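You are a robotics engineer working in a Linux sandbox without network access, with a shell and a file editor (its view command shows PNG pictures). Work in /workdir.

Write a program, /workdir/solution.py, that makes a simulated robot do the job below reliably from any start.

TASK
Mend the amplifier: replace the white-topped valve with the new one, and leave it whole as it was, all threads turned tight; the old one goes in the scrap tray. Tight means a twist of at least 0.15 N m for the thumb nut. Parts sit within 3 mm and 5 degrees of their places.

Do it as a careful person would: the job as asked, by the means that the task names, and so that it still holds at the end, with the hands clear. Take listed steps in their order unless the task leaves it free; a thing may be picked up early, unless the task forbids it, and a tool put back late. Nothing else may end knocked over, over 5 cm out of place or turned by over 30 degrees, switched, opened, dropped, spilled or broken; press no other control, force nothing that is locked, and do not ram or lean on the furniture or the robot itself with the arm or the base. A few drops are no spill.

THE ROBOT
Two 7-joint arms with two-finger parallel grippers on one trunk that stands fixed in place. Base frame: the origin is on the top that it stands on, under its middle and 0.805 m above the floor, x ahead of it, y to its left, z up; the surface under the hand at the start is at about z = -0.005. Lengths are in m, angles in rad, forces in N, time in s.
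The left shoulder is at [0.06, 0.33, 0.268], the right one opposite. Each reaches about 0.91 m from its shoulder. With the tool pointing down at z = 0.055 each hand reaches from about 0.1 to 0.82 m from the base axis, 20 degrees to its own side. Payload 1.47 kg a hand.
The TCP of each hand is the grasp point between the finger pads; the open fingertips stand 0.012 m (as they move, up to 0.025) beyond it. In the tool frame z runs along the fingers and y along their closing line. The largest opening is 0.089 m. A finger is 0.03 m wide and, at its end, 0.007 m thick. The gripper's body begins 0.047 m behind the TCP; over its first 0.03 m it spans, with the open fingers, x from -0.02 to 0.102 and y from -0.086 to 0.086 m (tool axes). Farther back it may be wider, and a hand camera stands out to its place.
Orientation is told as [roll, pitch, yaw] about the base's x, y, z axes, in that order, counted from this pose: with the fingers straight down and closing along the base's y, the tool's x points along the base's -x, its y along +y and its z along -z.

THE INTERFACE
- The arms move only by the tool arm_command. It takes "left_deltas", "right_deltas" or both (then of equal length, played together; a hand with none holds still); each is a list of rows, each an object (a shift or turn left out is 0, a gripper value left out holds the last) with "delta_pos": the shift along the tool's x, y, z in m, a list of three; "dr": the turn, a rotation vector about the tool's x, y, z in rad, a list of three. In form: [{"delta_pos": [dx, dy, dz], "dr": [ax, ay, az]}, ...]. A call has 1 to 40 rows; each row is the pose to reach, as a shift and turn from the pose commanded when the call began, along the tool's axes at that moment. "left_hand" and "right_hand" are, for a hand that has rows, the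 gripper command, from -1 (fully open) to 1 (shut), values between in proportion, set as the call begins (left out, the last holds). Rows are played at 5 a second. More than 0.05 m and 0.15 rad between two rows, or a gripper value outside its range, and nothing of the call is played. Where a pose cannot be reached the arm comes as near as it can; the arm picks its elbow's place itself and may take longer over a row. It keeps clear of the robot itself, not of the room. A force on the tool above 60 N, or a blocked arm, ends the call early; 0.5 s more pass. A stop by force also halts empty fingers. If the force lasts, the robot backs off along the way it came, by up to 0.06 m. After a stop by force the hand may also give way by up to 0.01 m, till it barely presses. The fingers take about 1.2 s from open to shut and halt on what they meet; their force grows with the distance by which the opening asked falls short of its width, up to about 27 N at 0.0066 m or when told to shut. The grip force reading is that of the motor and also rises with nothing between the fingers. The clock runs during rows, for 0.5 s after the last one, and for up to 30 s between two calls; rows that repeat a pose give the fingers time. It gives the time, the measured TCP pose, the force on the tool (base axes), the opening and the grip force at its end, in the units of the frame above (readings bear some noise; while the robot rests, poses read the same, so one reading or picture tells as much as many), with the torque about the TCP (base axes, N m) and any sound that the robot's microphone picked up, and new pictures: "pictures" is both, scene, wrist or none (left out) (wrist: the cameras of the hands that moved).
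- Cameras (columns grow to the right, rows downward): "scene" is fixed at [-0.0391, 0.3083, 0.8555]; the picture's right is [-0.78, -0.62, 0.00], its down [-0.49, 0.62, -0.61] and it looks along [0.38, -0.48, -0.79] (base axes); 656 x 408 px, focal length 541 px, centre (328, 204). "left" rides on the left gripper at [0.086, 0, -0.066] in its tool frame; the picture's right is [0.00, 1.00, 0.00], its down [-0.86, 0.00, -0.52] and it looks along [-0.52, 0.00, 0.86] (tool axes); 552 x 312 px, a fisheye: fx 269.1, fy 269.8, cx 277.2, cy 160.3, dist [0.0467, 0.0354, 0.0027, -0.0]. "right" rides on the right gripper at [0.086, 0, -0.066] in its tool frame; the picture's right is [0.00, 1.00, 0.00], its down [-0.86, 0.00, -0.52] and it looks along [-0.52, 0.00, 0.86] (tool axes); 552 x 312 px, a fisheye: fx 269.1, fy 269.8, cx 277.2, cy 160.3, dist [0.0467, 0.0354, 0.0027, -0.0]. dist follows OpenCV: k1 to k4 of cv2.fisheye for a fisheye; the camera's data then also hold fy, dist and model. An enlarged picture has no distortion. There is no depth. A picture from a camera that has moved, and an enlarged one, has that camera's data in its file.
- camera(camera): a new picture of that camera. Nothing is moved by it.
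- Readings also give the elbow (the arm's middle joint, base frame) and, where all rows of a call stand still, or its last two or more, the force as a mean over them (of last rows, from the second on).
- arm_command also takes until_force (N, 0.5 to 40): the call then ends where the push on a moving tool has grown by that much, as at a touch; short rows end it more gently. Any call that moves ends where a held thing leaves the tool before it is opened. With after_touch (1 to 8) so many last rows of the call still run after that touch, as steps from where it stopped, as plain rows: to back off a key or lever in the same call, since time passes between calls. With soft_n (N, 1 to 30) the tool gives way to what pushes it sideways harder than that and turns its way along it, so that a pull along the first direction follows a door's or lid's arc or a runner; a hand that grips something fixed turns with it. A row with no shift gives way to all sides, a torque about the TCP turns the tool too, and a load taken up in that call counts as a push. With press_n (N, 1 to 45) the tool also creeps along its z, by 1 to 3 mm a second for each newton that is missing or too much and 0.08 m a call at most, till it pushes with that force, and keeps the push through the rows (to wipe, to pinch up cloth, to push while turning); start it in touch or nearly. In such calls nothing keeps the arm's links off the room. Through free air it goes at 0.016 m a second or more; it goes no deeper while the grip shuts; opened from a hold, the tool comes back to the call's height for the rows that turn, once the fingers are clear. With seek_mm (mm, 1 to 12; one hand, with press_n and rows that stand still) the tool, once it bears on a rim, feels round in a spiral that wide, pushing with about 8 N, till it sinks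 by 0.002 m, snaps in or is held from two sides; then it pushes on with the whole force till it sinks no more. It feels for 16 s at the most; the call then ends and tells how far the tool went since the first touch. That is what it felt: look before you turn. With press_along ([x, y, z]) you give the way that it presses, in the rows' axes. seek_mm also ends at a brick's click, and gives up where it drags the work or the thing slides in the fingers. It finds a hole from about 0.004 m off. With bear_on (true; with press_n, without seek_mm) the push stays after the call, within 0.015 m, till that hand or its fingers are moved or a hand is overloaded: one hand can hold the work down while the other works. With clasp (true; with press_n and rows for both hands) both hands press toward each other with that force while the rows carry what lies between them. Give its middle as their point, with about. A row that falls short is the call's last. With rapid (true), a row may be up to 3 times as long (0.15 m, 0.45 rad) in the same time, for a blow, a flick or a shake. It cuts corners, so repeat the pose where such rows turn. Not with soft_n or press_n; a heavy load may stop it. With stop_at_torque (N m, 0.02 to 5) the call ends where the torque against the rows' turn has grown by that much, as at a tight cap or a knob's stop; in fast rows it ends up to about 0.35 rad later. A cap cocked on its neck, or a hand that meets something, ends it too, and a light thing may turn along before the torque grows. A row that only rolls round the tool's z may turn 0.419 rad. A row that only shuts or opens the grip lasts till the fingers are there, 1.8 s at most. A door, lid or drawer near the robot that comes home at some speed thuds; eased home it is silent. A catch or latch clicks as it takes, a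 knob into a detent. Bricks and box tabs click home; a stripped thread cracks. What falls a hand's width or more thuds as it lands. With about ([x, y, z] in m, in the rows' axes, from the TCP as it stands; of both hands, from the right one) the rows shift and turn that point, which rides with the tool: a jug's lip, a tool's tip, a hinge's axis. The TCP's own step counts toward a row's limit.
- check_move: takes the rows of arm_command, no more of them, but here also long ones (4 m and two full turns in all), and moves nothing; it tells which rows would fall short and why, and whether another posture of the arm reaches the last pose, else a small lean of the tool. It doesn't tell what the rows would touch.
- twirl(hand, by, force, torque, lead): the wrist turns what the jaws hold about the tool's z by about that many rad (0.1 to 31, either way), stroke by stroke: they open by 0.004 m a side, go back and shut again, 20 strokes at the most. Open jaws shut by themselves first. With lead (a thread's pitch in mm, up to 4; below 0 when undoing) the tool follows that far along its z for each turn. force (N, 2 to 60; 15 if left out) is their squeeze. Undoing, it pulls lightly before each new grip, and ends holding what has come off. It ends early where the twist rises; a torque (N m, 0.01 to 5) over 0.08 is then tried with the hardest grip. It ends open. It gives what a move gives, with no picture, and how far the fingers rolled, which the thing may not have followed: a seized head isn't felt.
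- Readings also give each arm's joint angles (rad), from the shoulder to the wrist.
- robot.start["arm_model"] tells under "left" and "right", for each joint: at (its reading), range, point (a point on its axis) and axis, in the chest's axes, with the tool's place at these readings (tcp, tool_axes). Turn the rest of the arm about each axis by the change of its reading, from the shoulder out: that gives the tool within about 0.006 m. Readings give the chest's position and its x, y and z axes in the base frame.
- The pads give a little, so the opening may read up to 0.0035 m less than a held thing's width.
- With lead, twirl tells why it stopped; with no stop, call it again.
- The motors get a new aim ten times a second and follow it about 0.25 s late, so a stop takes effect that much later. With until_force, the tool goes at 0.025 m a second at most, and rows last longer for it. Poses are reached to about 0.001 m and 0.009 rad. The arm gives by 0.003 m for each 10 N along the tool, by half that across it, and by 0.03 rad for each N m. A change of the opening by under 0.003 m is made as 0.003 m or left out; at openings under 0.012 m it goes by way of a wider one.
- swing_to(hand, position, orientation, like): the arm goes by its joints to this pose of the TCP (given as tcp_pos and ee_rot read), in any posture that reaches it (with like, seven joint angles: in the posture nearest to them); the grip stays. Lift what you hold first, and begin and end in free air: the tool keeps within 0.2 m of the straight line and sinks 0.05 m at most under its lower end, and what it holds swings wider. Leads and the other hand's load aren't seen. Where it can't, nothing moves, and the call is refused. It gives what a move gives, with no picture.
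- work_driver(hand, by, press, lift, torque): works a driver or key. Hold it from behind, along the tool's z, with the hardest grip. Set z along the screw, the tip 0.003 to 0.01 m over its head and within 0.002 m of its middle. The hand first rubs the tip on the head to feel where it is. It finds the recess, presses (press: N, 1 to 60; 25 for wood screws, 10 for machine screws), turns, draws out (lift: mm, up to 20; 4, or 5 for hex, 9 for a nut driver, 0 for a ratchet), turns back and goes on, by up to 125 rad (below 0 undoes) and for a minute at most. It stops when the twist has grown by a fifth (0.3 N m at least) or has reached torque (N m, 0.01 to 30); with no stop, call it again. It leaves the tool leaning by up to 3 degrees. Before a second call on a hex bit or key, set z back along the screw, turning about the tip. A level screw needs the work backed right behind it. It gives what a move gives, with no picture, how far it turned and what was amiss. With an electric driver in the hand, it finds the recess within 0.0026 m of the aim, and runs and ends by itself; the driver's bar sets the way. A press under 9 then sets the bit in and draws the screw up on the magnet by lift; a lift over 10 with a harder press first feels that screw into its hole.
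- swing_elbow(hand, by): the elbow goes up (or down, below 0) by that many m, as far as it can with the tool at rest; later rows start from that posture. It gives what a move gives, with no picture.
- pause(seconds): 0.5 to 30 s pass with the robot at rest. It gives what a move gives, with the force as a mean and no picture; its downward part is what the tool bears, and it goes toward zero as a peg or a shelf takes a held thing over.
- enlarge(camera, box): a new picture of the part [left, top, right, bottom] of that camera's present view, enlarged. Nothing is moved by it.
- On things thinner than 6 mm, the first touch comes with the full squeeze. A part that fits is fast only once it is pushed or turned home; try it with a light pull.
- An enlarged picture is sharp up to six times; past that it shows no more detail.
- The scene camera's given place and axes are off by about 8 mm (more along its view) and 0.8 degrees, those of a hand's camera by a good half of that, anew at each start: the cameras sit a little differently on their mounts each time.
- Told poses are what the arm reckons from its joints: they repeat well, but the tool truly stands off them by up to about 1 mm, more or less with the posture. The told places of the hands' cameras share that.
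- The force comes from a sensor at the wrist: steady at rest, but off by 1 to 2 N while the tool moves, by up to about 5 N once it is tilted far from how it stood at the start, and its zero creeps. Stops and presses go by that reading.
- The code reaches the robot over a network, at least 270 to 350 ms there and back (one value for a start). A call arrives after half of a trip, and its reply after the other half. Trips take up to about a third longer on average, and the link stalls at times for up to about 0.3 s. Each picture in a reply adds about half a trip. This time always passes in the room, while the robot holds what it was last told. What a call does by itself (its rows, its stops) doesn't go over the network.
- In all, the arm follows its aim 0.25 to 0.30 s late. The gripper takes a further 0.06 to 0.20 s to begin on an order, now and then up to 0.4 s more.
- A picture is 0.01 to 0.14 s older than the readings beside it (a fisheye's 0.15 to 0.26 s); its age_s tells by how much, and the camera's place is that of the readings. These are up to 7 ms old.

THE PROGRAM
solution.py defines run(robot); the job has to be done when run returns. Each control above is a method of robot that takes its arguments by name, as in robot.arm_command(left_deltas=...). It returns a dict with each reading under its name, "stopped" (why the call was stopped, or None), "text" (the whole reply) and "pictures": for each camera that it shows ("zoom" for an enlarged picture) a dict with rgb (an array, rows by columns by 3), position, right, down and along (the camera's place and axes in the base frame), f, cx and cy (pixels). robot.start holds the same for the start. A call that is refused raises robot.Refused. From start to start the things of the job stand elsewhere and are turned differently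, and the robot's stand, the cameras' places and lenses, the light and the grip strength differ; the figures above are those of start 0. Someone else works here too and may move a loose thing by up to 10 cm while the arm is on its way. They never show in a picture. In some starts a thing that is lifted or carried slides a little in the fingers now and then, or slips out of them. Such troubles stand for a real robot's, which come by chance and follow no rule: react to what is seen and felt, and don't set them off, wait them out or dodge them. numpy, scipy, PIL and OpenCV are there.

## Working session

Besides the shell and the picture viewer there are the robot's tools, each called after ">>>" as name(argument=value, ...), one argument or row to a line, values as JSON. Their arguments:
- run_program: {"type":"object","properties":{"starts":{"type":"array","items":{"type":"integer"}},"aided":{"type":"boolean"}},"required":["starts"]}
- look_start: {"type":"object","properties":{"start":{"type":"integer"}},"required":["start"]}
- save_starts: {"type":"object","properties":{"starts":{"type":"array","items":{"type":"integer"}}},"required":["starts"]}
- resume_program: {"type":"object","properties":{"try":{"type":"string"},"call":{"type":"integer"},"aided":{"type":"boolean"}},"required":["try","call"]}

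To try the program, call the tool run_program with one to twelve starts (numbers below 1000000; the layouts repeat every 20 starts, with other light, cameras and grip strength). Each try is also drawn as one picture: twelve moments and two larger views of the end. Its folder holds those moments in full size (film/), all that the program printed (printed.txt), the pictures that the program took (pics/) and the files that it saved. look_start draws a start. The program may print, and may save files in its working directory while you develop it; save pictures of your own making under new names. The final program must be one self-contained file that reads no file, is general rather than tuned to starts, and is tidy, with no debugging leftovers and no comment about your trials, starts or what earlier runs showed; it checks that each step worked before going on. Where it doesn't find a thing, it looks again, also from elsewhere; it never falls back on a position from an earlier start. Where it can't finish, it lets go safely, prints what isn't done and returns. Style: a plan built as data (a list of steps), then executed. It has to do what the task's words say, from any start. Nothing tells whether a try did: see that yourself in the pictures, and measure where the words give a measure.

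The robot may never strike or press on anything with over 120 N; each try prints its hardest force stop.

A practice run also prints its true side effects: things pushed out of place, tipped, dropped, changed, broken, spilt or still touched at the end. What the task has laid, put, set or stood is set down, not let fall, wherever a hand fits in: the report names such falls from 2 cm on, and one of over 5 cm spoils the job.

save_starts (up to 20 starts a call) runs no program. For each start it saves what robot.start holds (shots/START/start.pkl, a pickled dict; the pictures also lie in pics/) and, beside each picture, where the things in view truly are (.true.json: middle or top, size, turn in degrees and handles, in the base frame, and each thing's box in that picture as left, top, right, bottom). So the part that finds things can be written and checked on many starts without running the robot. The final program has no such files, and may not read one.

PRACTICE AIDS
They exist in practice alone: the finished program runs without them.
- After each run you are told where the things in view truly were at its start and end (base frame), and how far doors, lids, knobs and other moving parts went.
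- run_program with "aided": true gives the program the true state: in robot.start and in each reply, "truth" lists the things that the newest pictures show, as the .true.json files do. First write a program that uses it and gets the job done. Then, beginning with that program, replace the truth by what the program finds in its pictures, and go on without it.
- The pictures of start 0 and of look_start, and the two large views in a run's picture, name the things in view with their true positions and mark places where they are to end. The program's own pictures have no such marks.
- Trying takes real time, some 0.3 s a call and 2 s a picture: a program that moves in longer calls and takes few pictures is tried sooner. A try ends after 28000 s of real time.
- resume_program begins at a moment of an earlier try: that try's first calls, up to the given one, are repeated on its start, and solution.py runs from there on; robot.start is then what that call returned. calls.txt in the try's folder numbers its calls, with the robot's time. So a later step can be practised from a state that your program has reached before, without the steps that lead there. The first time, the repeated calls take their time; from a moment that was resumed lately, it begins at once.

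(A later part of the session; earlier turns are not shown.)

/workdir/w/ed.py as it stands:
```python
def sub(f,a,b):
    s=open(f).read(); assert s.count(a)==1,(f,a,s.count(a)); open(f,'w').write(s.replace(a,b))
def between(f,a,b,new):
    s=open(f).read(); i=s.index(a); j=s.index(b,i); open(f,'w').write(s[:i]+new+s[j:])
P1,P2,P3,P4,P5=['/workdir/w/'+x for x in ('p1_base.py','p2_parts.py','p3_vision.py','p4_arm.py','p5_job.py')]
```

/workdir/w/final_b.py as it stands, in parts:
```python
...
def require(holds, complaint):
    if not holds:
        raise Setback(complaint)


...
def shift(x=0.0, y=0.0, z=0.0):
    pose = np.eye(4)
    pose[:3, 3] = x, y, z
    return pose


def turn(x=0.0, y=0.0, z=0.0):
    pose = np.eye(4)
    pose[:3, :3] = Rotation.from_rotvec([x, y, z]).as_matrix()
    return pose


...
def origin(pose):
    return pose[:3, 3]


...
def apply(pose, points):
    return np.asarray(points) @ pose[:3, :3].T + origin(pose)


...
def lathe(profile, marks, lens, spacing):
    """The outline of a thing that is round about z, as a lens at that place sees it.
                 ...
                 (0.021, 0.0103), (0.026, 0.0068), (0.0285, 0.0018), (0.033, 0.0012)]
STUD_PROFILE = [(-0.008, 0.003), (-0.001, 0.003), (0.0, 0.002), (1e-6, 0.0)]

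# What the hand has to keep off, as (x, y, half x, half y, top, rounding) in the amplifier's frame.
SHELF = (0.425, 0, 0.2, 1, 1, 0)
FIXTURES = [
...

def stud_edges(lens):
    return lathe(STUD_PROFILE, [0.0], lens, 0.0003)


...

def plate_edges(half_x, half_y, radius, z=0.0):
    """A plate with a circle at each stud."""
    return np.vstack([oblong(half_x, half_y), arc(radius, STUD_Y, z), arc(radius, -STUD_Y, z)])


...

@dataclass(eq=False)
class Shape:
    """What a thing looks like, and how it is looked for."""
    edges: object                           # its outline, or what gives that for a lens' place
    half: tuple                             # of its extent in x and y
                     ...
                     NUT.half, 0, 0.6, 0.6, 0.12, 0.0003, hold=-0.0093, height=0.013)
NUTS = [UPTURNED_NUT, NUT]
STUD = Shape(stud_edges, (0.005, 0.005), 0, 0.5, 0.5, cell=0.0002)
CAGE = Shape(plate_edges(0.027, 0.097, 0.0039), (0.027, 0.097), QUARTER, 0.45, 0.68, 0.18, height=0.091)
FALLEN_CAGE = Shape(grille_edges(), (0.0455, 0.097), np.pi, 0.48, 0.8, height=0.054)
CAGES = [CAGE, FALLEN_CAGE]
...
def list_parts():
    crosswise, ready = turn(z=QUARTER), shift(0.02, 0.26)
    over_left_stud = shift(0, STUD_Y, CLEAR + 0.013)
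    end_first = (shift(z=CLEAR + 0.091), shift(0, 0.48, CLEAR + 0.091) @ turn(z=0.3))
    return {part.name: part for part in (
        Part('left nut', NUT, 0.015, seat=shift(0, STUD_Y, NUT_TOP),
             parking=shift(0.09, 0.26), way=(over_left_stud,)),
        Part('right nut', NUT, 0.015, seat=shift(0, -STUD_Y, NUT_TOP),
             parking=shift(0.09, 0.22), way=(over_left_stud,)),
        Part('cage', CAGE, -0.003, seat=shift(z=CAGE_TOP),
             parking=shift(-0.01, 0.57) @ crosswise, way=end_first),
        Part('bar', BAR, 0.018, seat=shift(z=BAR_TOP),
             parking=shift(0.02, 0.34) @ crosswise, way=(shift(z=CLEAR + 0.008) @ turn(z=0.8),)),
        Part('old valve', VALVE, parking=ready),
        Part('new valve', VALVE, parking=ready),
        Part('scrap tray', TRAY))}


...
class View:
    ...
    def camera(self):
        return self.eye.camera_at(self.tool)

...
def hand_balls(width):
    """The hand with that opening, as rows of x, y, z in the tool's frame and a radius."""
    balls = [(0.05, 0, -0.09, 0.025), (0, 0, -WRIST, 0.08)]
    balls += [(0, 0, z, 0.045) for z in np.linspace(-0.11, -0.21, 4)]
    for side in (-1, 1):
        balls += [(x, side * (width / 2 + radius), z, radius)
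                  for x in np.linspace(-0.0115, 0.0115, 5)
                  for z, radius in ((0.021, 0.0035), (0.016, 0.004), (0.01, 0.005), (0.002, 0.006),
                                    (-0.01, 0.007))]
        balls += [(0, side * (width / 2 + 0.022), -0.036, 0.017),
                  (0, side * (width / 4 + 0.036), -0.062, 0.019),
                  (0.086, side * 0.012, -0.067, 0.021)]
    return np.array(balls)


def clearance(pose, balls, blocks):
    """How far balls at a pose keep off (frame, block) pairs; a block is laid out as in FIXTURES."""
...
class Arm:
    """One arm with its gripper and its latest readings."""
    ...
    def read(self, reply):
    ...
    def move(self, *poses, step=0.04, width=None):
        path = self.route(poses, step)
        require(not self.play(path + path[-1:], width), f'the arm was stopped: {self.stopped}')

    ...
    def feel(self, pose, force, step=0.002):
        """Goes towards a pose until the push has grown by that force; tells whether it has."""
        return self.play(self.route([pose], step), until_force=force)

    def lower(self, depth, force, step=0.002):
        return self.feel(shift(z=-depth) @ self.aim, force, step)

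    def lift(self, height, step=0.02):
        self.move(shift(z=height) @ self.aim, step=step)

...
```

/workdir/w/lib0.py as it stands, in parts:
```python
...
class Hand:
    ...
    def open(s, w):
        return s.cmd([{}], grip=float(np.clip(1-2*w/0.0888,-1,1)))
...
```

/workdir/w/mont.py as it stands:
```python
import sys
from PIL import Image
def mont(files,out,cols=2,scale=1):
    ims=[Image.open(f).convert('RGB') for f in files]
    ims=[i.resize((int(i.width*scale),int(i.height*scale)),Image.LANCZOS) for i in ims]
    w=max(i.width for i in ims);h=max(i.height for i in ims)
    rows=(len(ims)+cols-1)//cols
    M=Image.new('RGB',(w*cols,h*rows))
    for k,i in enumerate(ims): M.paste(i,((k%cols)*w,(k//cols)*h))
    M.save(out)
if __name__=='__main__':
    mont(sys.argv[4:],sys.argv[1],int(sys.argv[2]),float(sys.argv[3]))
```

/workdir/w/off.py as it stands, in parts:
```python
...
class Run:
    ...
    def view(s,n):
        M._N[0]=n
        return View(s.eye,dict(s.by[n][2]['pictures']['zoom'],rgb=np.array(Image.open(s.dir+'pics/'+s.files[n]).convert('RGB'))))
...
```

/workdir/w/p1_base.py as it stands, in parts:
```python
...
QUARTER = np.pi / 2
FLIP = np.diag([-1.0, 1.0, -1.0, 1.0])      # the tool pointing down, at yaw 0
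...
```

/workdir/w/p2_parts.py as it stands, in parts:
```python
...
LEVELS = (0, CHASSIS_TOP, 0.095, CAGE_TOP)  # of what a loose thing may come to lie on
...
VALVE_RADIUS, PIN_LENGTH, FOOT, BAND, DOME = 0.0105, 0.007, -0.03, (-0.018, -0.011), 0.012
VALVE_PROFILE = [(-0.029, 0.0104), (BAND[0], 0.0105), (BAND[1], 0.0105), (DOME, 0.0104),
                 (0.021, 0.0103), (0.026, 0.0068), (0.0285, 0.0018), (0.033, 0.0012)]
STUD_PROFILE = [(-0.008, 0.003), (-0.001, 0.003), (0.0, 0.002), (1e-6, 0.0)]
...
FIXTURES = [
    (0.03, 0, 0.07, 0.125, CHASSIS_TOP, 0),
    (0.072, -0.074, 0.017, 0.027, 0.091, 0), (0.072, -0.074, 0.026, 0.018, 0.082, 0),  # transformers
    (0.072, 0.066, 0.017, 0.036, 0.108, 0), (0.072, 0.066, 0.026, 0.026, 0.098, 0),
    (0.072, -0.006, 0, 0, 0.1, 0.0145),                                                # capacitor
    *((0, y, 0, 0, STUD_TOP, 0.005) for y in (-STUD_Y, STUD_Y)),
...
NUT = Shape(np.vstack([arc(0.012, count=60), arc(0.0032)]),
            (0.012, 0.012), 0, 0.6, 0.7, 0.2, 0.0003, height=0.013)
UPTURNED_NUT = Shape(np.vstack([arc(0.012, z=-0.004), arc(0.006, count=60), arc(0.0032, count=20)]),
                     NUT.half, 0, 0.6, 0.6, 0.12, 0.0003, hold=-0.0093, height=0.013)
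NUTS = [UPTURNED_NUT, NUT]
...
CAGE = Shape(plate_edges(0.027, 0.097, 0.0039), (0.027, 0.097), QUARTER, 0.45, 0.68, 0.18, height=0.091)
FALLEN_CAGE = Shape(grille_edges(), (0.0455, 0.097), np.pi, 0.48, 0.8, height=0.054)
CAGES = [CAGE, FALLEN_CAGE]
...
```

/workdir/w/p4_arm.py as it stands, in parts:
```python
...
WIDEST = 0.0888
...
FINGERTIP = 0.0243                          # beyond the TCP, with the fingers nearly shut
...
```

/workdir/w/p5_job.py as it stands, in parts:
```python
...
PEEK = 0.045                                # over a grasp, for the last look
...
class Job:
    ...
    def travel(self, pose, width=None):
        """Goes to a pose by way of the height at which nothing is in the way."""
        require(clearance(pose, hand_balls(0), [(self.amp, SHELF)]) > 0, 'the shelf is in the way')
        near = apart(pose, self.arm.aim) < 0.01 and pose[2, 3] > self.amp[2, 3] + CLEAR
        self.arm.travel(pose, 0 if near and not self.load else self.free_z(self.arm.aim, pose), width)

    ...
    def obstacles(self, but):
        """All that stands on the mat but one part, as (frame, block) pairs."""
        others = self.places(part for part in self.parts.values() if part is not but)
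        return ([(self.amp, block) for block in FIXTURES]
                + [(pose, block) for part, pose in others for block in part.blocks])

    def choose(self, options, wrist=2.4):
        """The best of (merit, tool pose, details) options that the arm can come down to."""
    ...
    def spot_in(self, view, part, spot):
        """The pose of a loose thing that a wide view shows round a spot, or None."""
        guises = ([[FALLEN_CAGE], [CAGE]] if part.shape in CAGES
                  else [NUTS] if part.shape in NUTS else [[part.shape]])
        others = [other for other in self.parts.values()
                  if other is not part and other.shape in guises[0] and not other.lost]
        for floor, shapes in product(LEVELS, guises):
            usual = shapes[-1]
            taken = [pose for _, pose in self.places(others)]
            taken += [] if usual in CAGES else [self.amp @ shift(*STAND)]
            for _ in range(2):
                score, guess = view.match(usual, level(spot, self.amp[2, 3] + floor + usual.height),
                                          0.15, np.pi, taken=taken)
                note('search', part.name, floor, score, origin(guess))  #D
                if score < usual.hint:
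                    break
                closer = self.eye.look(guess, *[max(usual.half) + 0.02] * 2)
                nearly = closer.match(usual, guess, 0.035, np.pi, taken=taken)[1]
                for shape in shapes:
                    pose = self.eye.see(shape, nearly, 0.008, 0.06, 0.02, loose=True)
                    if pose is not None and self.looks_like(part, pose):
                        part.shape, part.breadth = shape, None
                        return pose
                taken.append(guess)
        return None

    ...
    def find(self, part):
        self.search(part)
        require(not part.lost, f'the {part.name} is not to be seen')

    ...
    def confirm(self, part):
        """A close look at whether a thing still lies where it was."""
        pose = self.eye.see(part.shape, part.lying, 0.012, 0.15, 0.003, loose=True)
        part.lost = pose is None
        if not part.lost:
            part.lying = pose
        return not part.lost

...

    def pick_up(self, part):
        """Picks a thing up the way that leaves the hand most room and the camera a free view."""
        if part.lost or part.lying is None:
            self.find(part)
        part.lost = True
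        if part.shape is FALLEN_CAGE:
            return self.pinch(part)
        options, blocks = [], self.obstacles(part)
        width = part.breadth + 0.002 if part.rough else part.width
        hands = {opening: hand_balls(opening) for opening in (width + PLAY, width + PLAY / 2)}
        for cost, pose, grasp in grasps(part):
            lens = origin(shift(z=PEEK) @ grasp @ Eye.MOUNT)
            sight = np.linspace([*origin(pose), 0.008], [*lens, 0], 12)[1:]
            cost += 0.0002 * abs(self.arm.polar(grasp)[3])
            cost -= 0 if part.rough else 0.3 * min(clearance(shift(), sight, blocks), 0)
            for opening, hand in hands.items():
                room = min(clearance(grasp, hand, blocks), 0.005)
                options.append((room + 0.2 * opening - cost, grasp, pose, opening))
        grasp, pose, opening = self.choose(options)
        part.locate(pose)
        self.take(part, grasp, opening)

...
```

```bash
cd /workdir && cat > solution.py <<'E'
def run(robot):
    print('\n'.join(l for l in robot.start['text'].split('\n') if not l.startswith(('right','chest'))))
    robot.camera(camera='left')
    robot.enlarge(camera='left', box=[180,130,380,260])
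    raise SystemError('probe only')
E
python3 - <<'E'
import os
d='runs/046_start359/'
z=[int(l.split()[0]) for l in open(d+'calls.txt') if 'enlarge' in l]
f=sorted([x for x in os.listdir(d+'pics') if x.endswith('zoom.png')],key=lambda x:int(x.split('_')[0]))
m=dict(zip(z,f)); print([(k,m[k]) for k in m if 300<k<346])
os.system('python3 w/mont.py w/a.png 2 0.8 '+' '.join(d+'pics/'+m[k] for k in (309,321,331,342)))
E
```

```text
[(302, '349_zoom.png'), (303, '350_zoom.png'), (304, '351_zoom.png'), (309, '356_zoom.png'), (321, '369_zoom.png'), (331, '379_zoom.png'), (336, '385_zoom.png'), (337, '386_zoom.png'), (339, '388_zoom.png'), (340, '389_zoom.png'), (342, '391_zoom.png'), (343, '392_zoom.png')]
```

>>> resume_program(
  try="046_start359",
  call=323,
)

```text
start 359: the program crashed; ended at 696 s after 2 calls; force stops 1, the hardest at 136 N; side effects: va power is still touched; picture: runs/048_start359/film.png
truly, at the start (base frame, m): valve cage middle [0.294, 0.05, 0.088], turned -86.0 degrees; new valve middle [0.233, -0.035, 0.01], turned -25.0 degrees; thumb nut middle [0.288, 0.131, 0.141], turned -111.0 degrees; thumb nut middle [0.3, -0.032, 0.141], turned 57.0 degrees; white-topped valve middle [0.294, 0.05, 0.078], turned -86.0 degrees; scrap tray top [0.323, -0.21, 0.003], turned -67.0 degrees; fret file middle [0.549, 0.044, 0.478], turned -85.0 degrees; guitar slide middle [0.55, 0.19, 0.5], turned -86.0 degrees; guitar slide middle [0.546, 0.247, 0.5], turned -84.0 degrees; guitar slide middle [0.539, 0.309, 0.5], turned -83.0 degrees; guitar slide middle [0.605, 0.252, 0.5], turned -86.0 degrees; rosewood fingerboard blank middle [0.631, 0.012, 0.476], turned -85.0 degrees; amplifier leaflet middle [0.569, -0.057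, 0.134], turned -87.0 degrees; amplifier middle [0.323, 0.052, 0.072], turned -86.0 degrees; scrap tray middle [0.323, -0.21, 0.012], turned -67.0 degrees; bench tuner switch middle [0.48, 0.339, 0.035], turned to -0.0 degrees (shut 0.0, open 50.0)
truly, at the end (base frame, m): keeper bar middle [0.32, 0.393, 0.003], turned 4.0 degrees; valve cage middle [0.243, 0.617, 0.036], turned 4.0 degrees; preamp valve middle [0.291, 0.093, 0.071], turned -86.0 degrees; mains valve middle [0.297, 0.005, 0.076], turned -86.0 degrees; new valve middle [0.327, 0.311, 0.024], turned 9.0 degrees; thumb nut middle [0.365, 0.315, 0.006], turned -29.0 degrees; thumb nut middle [0.368, 0.275, 0.006], turned -99.0 degrees; white-topped valve middle [0.321, -0.21, 0.014], turned -28.0 degrees; scrap tray top [0.323, -0.21, 0.003], turned -67.0 degrees; bench tuner switch middle [0.48, 0.339, 0.035], turned to -0.0 degrees (shut 0.0, open 50.0); amplifier middle [0.324, 0.051, 0.072], turned -86.0 degrees; amplifier board middle [0.28, 0.039, 0.005], turned -86.0 degrees; battery tester test button middle [0.492, 0.487, 0.032], slid to -0.0 (shut 0.0, open 0.004); battery tester middle [0.524, 0.528, 0.055], turned -86.0 degrees; amplifier leaflet middle [0.569, -0.057, 0.134], turned -87.0 degrees; felt polishing block middle [0.261, -0.394, 0.008], turned -86.0 degrees
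truly, parts that move: bench tuner switch turns from 0 (shut) to 50 (open) degrees: -0 at the start, -0 to -0 on the way, -0 at the end; battery tester test button slides from 0 (shut) to 4 (open) mm: -0 at the start, -0 to -0 on the way, -0 at the end; height gauge switch turns from 0 (shut) to 50 (open) degrees: -0 at the start, -0 to -0 on the way, -0 at the end; height gauge slider slides from 0 (shut) to 58 (open) mm: 0 at the start, 0 to 0 on the way, 0 at the end
clock: 694.5
left_tcp_pos: [0.3287, 0.2826, 0.0433]
left_ee_rot: [-0.005, -0.227, 1.627]
left_ft_force: [0.6, 0.1, -0.3]
left_ft_torque: [-0.02, 0.09, 0.03]
left_width: 0.0205
left_grip_force: 28.2
left_joint angles: [1.346, -0.398, -1.147, 2.822, -0.888, 0.784, -0.536]
left_elbow: [0.086, 0.4319, 0.5461]
left joints allow a turn about the tool's z of: [2.793, -3.84]
stops so far: 1, the hardest at 136 N
stopped in row 8 (left hand): the force on the tool passed its limit at 136 N (the readings are from after the stop); the commanded pose is now the measured one
Traceback (most recent call last):
  File "solution.py", line 5, in run
    raise SystemError('probe only')
SystemError: probe only
```

View /workdir/w/a.png

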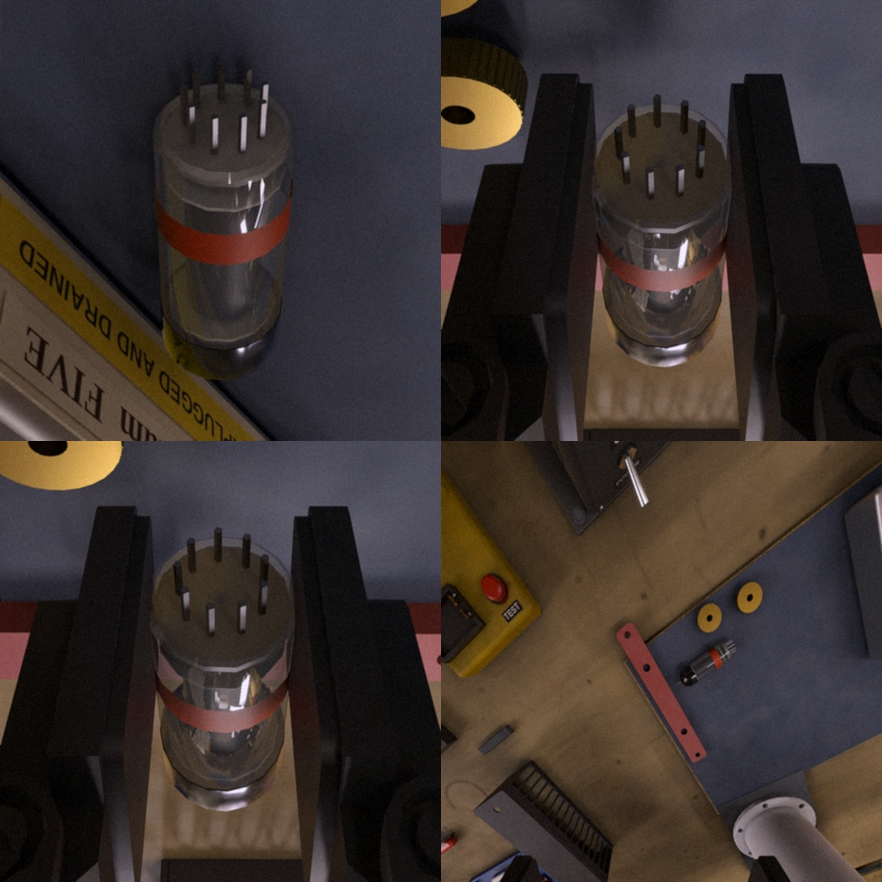

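```bash
cd /workdir && ls runs/048_start359/film runs/048_start359/pics | tail -22; python3 w/mont.py w/a.png 1 1.4 runs/048_start359/film/$(ls runs/048_start359/film | tail -1) runs/048_start359/pics/$(ls runs/048_start359/pics | grep left.png | tail -1)
```

```text
runs/048_start359/film:
00_515s.png
01_545s.png
02_545s.png
03_575s.png
04_575s.png
05_605s.png
06_605s.png
07_637s.png
08_637s.png
09_672s.png
10_672s.png
11_696s.png

runs/048_start359/pics:
374_left.json
374_left.png
375_zoom.json
375_zoom.png
```

View /workdir/w/a.png

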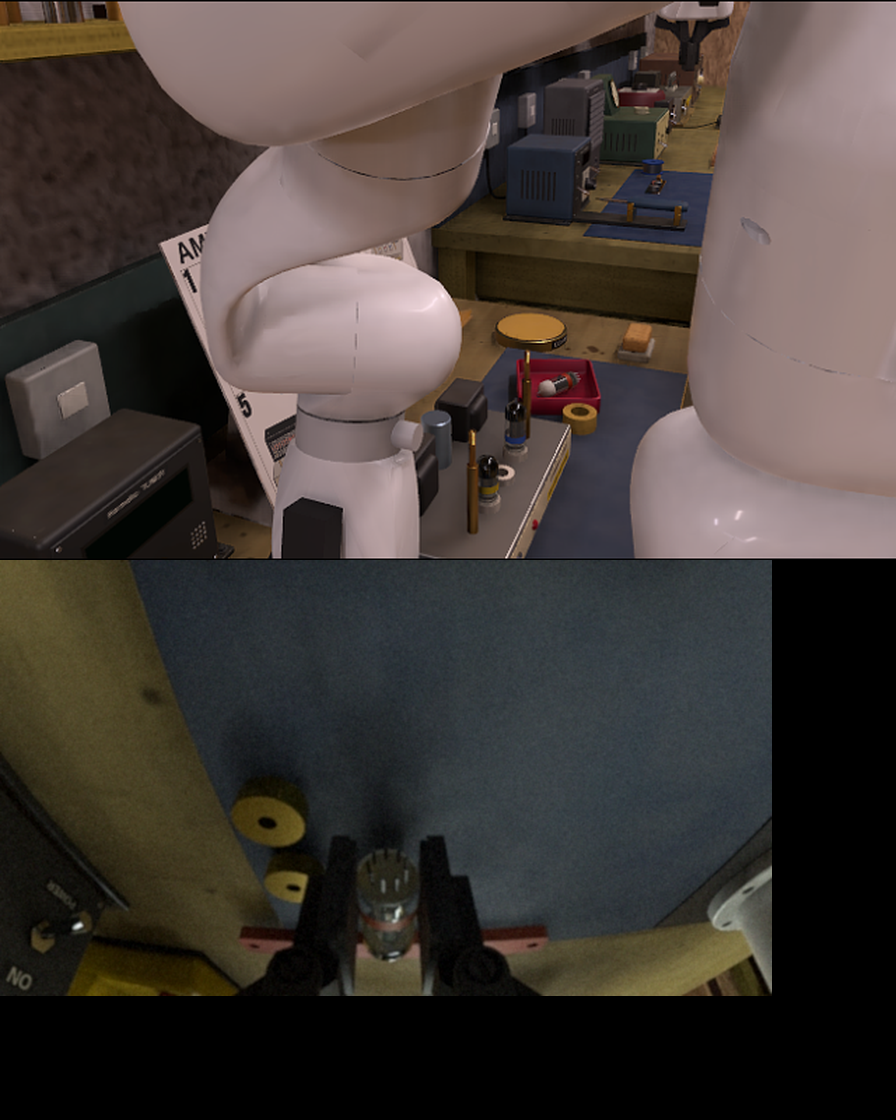

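```bash
cd /workdir && python3 - <<'E'
import re,pickle
src=open('w/final_b.py').read()
src=src[:src.index('def run(robot):')]
src+='''
def run(robot):
    arm = Arm.__new__(Arm); arm.robot, arm.side, arm.sense, arm.shoulder = robot, 'left', 1, np.array([0.06, 0.33, 0.268])
    arm.read(robot.start); arm.aim = arm.tool; home = arm.aim
    def say(w): print(w, origin(arm.tool).round(4), arm.force, arm.torque, arm.width, (arm.stopped or '')[:95])
    say('start')
    for k in range(12):
        arm.lower(0.0015, 3, 0.0005); say('down')
        if arm.stopped: break
    for dz in (0, -0.008, -0.016):
        arm.move(shift(0, 0.01, 0) @ home); arm.move(shift(0, 0.01, dz) @ home)
        arm.feel(shift(0, -0.03, dz) @ home, 2, 0.001); say('side')
        arm.move(shift(0, 0.01, 0) @ arm.aim)
    raise SystemError('probe only')
'''
open('solution.py','w').write(src)
E
```

```text
(no output)
```

>>> resume_program(
  try="046_start359",
  call=322,
)

```text
start 359: the program crashed; ended at 724 s after 18 calls; force stops 1, the hardest at 60 N; side effects: va power is still touched; picture: runs/049_start359/film.png
truly, at the start (base frame, m): valve cage middle [0.294, 0.05, 0.088], turned -86.0 degrees; new valve middle [0.233, -0.035, 0.01], turned -25.0 degrees; thumb nut middle [0.288, 0.131, 0.141], turned -111.0 degrees; thumb nut middle [0.3, -0.032, 0.141], turned 57.0 degrees; white-topped valve middle [0.294, 0.05, 0.078], turned -86.0 degrees; scrap tray top [0.323, -0.21, 0.003], turned -67.0 degrees; fret file middle [0.549, 0.044, 0.478], turned -85.0 degrees; guitar slide middle [0.55, 0.19, 0.5], turned -86.0 degrees; guitar slide middle [0.546, 0.247, 0.5], turned -84.0 degrees; guitar slide middle [0.539, 0.309, 0.5], turned -83.0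 degrees; guitar slide middle [0.605, 0.252, 0.5], turned -86.0 degrees; rosewood fingerboard blank middle [0.631, 0.012, 0.476], turned -85.0 degrees; amplifier leaflet middle [0.569, -0.057, 0.134], turned -87.0 degrees; amplifier middle [0.323, 0.052, 0.072], turned -86.0 degrees; scrap tray middle [0.323, -0.21, 0.012], turned -67.0 degrees; bench tuner switch middle [0.48, 0.339, 0.035], turned to -0.0 degrees (shut 0.0, open 50.0)
truly, at the end (base frame, m): keeper bar middle [0.32, 0.393, 0.003], turned 4.0 degrees; valve cage middle [0.243, 0.617, 0.036], turned 4.0 degrees; preamp valve middle [0.291, 0.094, 0.071], turned -86.0 degrees; mains valve middle [0.297, 0.006, 0.076], turned -86.0 degrees; new valve middle [0.326, 0.322, 0.02], turned 13.0 degrees; thumb nut middle [0.365, 0.316, 0.006], turned -29.0 degrees; thumb nut middle [0.368, 0.276, 0.006], turned -99.0 degrees; white-topped valve middle [0.321, -0.211, 0.014], turned -27.0 degrees; scrap tray top [0.323, -0.21, 0.003], turned -67.0 degrees; amplifier middle [0.324, 0.052, 0.072], turned -86.0 degrees; battery tester test button middle [0.492, 0.487, 0.032], slid to -0.0 (shut 0.0, open 0.004); amplifier board middle [0.28, 0.039, 0.005], turned -86.0 degrees; battery tester middle [0.524, 0.528, 0.055], turned -86.0 degrees; nut blank middle [0.387, 0.618, -0.004], turned -86.0 degrees; amplifier leaflet middle [0.569, -0.057, 0.134], turned -87.0 degrees; felt polishing block middle [0.261, -0.394, 0.008], turned -86.0 degrees
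truly, parts that move: bench tuner switch turns from 0 (shut) to 50 (open) degrees: -0 at the start, -0 to -0 on the way, -0 at the end; battery tester test button slides from 0 (shut) to 4 (open) mm: -0 at the start, -0 to -0 on the way, -0 at the end; height gauge switch turns from 0 (shut) to 50 (open) degrees: -0 at the start, -0 to -0 on the way, -0 at the end; height gauge slider slides from 0 (shut) to 58 (open) mm: 0 at the start, 0 to 0 on the way, 0 at the end
start [0.328  0.2801 0.0556] [ 1.   0.2 -0.6] [-0.02  0.13  0.04] 0.0205 
down [0.3279 0.2801 0.0534] [ 0.7  0.1 -0.4] [-0.03  0.09  0.03] 0.0205 
down [0.3282 0.28   0.0525] [ 0.8  0.2 -0.2] [-0.02  0.11  0.04] 0.0205 
down [0.3281 0.2797 0.0503] [ 0.9 -0.2 -0.6] [0.05 0.13 0.05] 0.0205 
down [0.3283 0.2799 0.0492] [ 0.7 -0.2 -0.3] [0.03 0.1  0.03] 0.0205 
down [0.3279 0.28   0.048 ] [ 0.7  0.  -0.6] [-0.01  0.08  0.02] 0.0205 
down [0.3281 0.2802 0.0472] [ 0.7  0.3 -0.4] [-0.03  0.1   0.04] 0.0205 stopped in row 3 (left hand): the force on the tool passed its limit at 60 N (the readings are 
side [0.3284 0.2705 0.0561] [-0.1  1.8  0.9] [-0.24  0.02 -0.02] 0.0205 stopped in row 22 (left hand): the force on the tool changed by as much as was asked; the comma
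side [0.3278 0.2816 0.0473] [ 0.5  0.8 -0.2] [-0.1   0.07  0.05] 0.0205 stopped in row 11 (left hand): the force on the tool changed by as much as was asked; the comma
side [0.3277 0.2836 0.0392] [ 0.7  0.6 -0.1] [-0.06  0.11  0.04] 0.0205 stopped in row 9 (left hand): the force on the tool changed by as much as was asked; the comman
Traceback (most recent call last):
  File "solution.py", line 1558, in run
    raise SystemError('probe only')
SystemError: probe only
```

```bash
cd /workdir/w && python3 - <<'E'
from ed import *
sub(P4,'''                  (0, side * (width / 4 + 0.036), -0.062, 0.019),
                  (0.086, side * 0.012, -0.067, 0.021)]
''','''                  (0, side * (width / 4 + 0.036), -0.062, 0.019),
                  (0.083, side * 0.012, -0.081, 0.019), (0.101, side * 0.012, -0.071, 0.02)]
''')
E
cat > t_cam.py <<'E'
from off import *
import glob,collections
pts=np.array([(x,y,z,0) for (x0,z0),(x1,z1) in (((0.104,-0.055),(0.116,-0.075)),((0.116,-0.075),(0.08,-0.097)),((0.068,-0.077),(0.104,-0.055))) for x,z in np.linspace((x0,z0),(x1,z1),5) for y in np.linspace(-0.021,0.021,5)])
res=collections.defaultdict(list)
for d in sorted(sum((glob.glob(f'/workdir/runs/{p}_*') for p in sys.argv[1:]),[])):
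    try: r=Run(os.path.basename(d))
    except Exception: continue
    ks=[(s['call'],k) for k,s in r.states.items()]; worst=collections.defaultdict(lambda:1)
    for n,k,rep in r.log:
        if n not in('arm_command','swing_to'): continue
        aim=[k for c,k in ks if c<rep['n']][-1]
        for side in('left','right'):
            tool=shift(*rep[side+'_tcp_pos'])@turn(*Rotation.from_euler('xyz',rep[side+'_ee_rot']).as_rotvec())@FLIP
            worst[aim,side]=min(worst[aim,side],clearance(tool,pts,[(r.amp,b) for b in FIXTURES+[(0,0,1,1,0,0)]]))
    for k,v in worst.items(): res[k].append(v)
for k,v in res.items():
    if min(v)<0.04: print(k,np.sort(np.round(np.array(v)*1000))[:12])
E
python3 t_cam.py 036 041
```

```text
('undo the right nut', 'left') [1. 1. 1. 2. 2. 2. 2. 2. 2. 2. 2. 2.]
('take the bar off', 'left') [25. 33. 42. 44. 44. 45. 49. 49. 50. 50. 50. 50.]
('put the old valve in the scrap tray', 'left') [-3. 13. 14. 18. 19. 19. 20. 21. 28. 28. 60. 79.]
('lay the new valve ready', 'left') [-4. -3. -2. -1.  6. 11. 12. 15. 18. 18. 26. 27.]
('put the bar on', 'left') [12. 24. 33. 43. 43. 43. 44. 48. 49. 49. 49. 49.]
('set the right nut on', 'left') [ 3.  9. 13. 14. 14. 14. 14. 23. 23. 23. 24. 25.]
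('set the left nut on', 'left') [13. 13. 14. 14. 14. 14. 14. 14. 14. 14. 15. 15.]
('flip test', 'left') [ 6.  7.  8.  8.  8.  8. 10.]
```

```bash
cd /workdir && python3 - <<'E'
import os
d='runs/046_start361/'
z=[int(l.split()[0]) for l in open(d+'calls.txt') if 'enlarge' in l]
f=sorted([x for x in os.listdir(d+'pics') if x.endswith('zoom.png')],key=lambda x:int(x.split('_')[0]))
m=dict(zip(z,f)); ks=[k for k in m if 130<k<160]; print(ks)
os.system('python3 w/mont.py w/a.png 3 0.7 '+' '.join(d+'pics/'+m[k] for k in ks[:6]))
E
```

```text
[140, 142, 143, 144, 145, 146, 147, 148, 150, 152, 154, 155, 156, 157, 158, 159]
```

View /workdir/w/a.png

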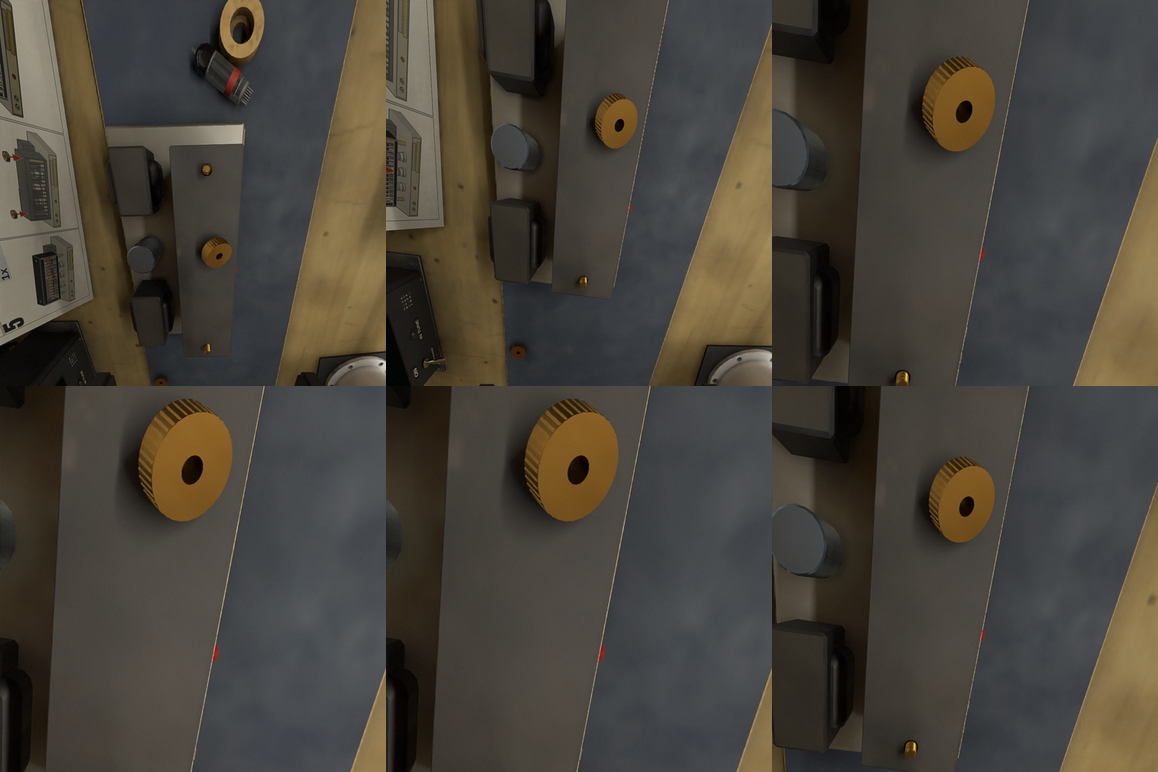

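```bash
cd /workdir/w && python3 - <<'E'
from ed import *
between(P2,'def stud_edges(lens):','def plate_edges','''def round_edges(profile, marks, spacing, tilt, lens):
    """The outline of a round thing that is tipped about x."""
    tipped = turn(x=tilt)
    outline = lathe(profile, marks, apply(inv(tipped), lens), spacing)
    return np.c_[apply(tipped, outline[:, :3]), apply(tipped, outline[:, 3:])]


stud_edges = partial(round_edges, STUD_PROFILE, [0.0], 0.0003, 0)
valve_edges = partial(round_edges, VALVE_PROFILE, [*BAND, DOME], 0.001, -QUARTER)
nut_edges = partial(round_edges, NUT_PROFILE, [z for z, _ in NUT_PROFILE], 0.001)


''')
sub(P2,'''(1e-6, 0.0)]
''','''(1e-6, 0.0)]
NUT_PROFILE = [(-0.013001, 0.0), (-0.013, 0.006), (-0.009001, 0.006), (-0.009, 0.012),
               (0.0, 0.012), (1e-6, 0.0032), (2e-6, 0.0)]
''')
sub(P2,'''NUTS = [UPTURNED_NUT, NUT]
''','''NUTS = [UPTURNED_NUT, NUT]
TIPPED_NUTS = [Shape(partial(nut_edges, tilt), NUT.half, np.pi, 0.55, 0.72, cell=0.0003, height=height)
               for tilt, height in ((0.59, 0.0142), (QUARTER, 0.012))]
''')
sub(P2,"parking=shift(0.09, 0.26)","parking=shift(0.09, 0.28)")
sub(P2,"parking=shift(0.09, 0.22)","parking=shift(0.09, 0.24)")
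sub(P2,'''

@dataclass(eq=False)
class Part:''','''

def guises(shape):
    """The ways in which a thing of that shape may lie, in groups that look alike from afar."""
    if shape in NUTS + TIPPED_NUTS:
        return [NUTS, *([tipped] for tipped in TIPPED_NUTS)]
    return [[FALLEN_CAGE], [CAGE]] if shape in CAGES else [[shape]]


@dataclass(eq=False)
class Part:''')
between(P5,'        guises = ([[FALLEN_CAGE]','            usual = shapes[-1]','''        groups = guises(part.shape)
        others = [other for other in self.parts.values()
                  if other is not part and guises(other.shape) == groups and not other.lost]
        for floor, shapes in product(LEVELS, groups):
''')
sub(P5,'''    def pick_up(self, part):
        """Picks a thing up the way that leaves the hand most room and the camera a free view."""
        if part.lost or part.lying is None:
            self.find(part)
''','''    def topple(self, nut):
        """Brushes over a nut that leans or stands on its rim, so that it falls flat."""
        hand, blocks = hand_balls(0), self.obstacles(nut)
        options = []
        for yaw in np.arange(4) * QUARTER:
            stroke = [shift(0, y, 0.017 + FINGERTIP - nut.height) @ turn(z=yaw) @ FLIP for y in (-0.028, 0.02)]
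            room = min(0.02, *(clearance(nut.lying @ end, hand, blocks) for end in stroke))
            options.append((room + 0.002 * abs(np.cos(yaw)), nut.lying @ stroke[0], *stroke))
        tool, start, end = self.choose(options)
        self.travel(shift(z=PEEK) @ tool, WIDEST)
        require(self.confirm(nut), f'the {nut.name} is not where it was')
        nut.lost = True
        self.arm.move(shift(z=0.03) @ nut.lying @ start, width=0)
        require(not self.arm.feel(nut.lying @ start, 3), 'the fingers met something')
        self.arm.feel(nut.lying @ end, 3)
        self.arm.lift(0.03)
        self.find(nut)
        require(nut.shape in NUTS, f'the {nut.name} does not lie flat')

    def pick_up(self, part):
        """Picks a thing up the way that leaves the hand most room and the camera a free view."""
        if part.lost or part.lying is None:
            self.find(part)
        if part.shape in TIPPED_NUTS:
            self.topple(part)
''')
E
cd .. && python3 - <<'E'
import pickle,glob
for d in sorted(glob.glob('runs/0[1-4]*_*')):
    try: L=pickle.load(open(d+'/log.pkl','rb'))
    except Exception: continue
    hits=[]
    try:
      for n,k,r in L:
        for t in r.get('truth') or []:
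            if 'thumb' in t['name'] and 25<(t.get('tilt') or 0)<155 and t['centre'][2]<0.16: hits.append((r['n'],t['centre'],t['tilt']))
    except Exception: continue
    if hits: print(d,len(hits),hits[0],hits[-1])
E
```

```text
runs/020_start145 17 (249, [0.438, 0.56, -0.001], 37) (265, [0.438, 0.56, -0.001], 37)
runs/025_start173 112 (132, [0.409, 0.253, 0.015], 90) (243, [0.409, 0.253, 0.015], 90)
```

```bash
cd /workdir && ls w && wc -l w/p*.py && cat w/build.py
```

```text
a.png
b.png
bak
bak2
bak3
bak4
bak5
build.py
cal13.pkl
data.py
dev.py
e1.py
e2.py
e3.py
e4.py
ed.py
end.py
final_a.py
final_b.py
flip.py
ik.py
lib0.py
lint.py
mk.py
mont.py
moves.py
nt.sh
off.py
old
p1_base.py
p2_parts.py
p3_vision.py
p4_arm.py
p5_job.py
probe1.py
qh.py
stops.py
t1.py
t10.py
t11.py
t12.py
t13.py
t2.py
t3.py
t4.py
t5.py
t6.py
t7.py
t8.py
t9.py
t_box.py
t_cam.py
t_choose.py
t_col.py
t_fall.py
t_fall2.py
t_fit.py
t_stud.py
tip.py
tip2.py
tr.py
truth.txt
v0.py
  128 w/p1_base.py
  168 w/p2_parts.py
  272 w/p3_vision.py
  196 w/p4_arm.py
  852 w/p5_job.py
   42 w/probe1.py
 1658 total
import sys,glob,pickle,base64,re,os
os.chdir('/workdir/w')
def source(): return ''.join(open(f).read() for f in sorted(glob.glob('p[0-9]_*.py')))
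def dev(resume=None,stop=None,outdir='',budget=4500,drop='[]',leave=0,salt=0,share='(0,1)',skip='()'):
    return source()+f'\nRESUME = {resume!r}\nSTOP = {stop!r}\nOUTDIR = {outdir!r}\nBUDGET = {budget}\nDROP = {drop}\nLEAVE = {leave}\nSALT = {salt}\nSHARE = {share}\nSKIP = {skip}\n'+open('dev.py').read()
def state(spec):
    """run:aim-prefix[:call:lost part], comma separated"""
    import t_col; out={}
    for one in spec.split(','):
        run,at,*more=one.split(':'); r=t_col.Run(run); at=[k for k in r.states if k.startswith(at)][0]; s=r.states[at]
        if more: s['call']=int(more[0]); s['lost']=more[1]
        if 'bar_red' in s['job'] or (s['job'].get('bar_tint') is None and s.get('lost')=='bar'):
            s['job'].update(bar_tint=t_col.hue_and_purity(t_col.learned(r)[0]),bar_hole=False)
        clock=float([l.split()[1] for l in open(r.dir+'calls.txt') if l.split()[0]==str(s['call'])][0]); print('resume',run,'call',s['call'],clock)
        out[clock]=(at,base64.b64encode(pickle.dumps(s)).decode())
    return out
if __name__=='__main__':
    a=dict(x.split('=',1) for x in sys.argv[1:])
    if 'final' in a: src=''.join(l for l in source().splitlines(True) if not l.rstrip().endswith('#D'))
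    else: src=dev(state(a['run']) if 'run' in a else None,a.get('stop'),**{k:a[k] for k in ('drop','leave','salt','share','skip') if k in a})
    if 'final' in a: src=re.sub(r'\n{3,}(?=    )','\n\n',src); src=re.sub(r'\n{4,}','\n\n\n',src)
    compile(src,'solution.py','exec'); open('../solution.py','w').write(src); print(len(src.splitlines()),'lines')
```

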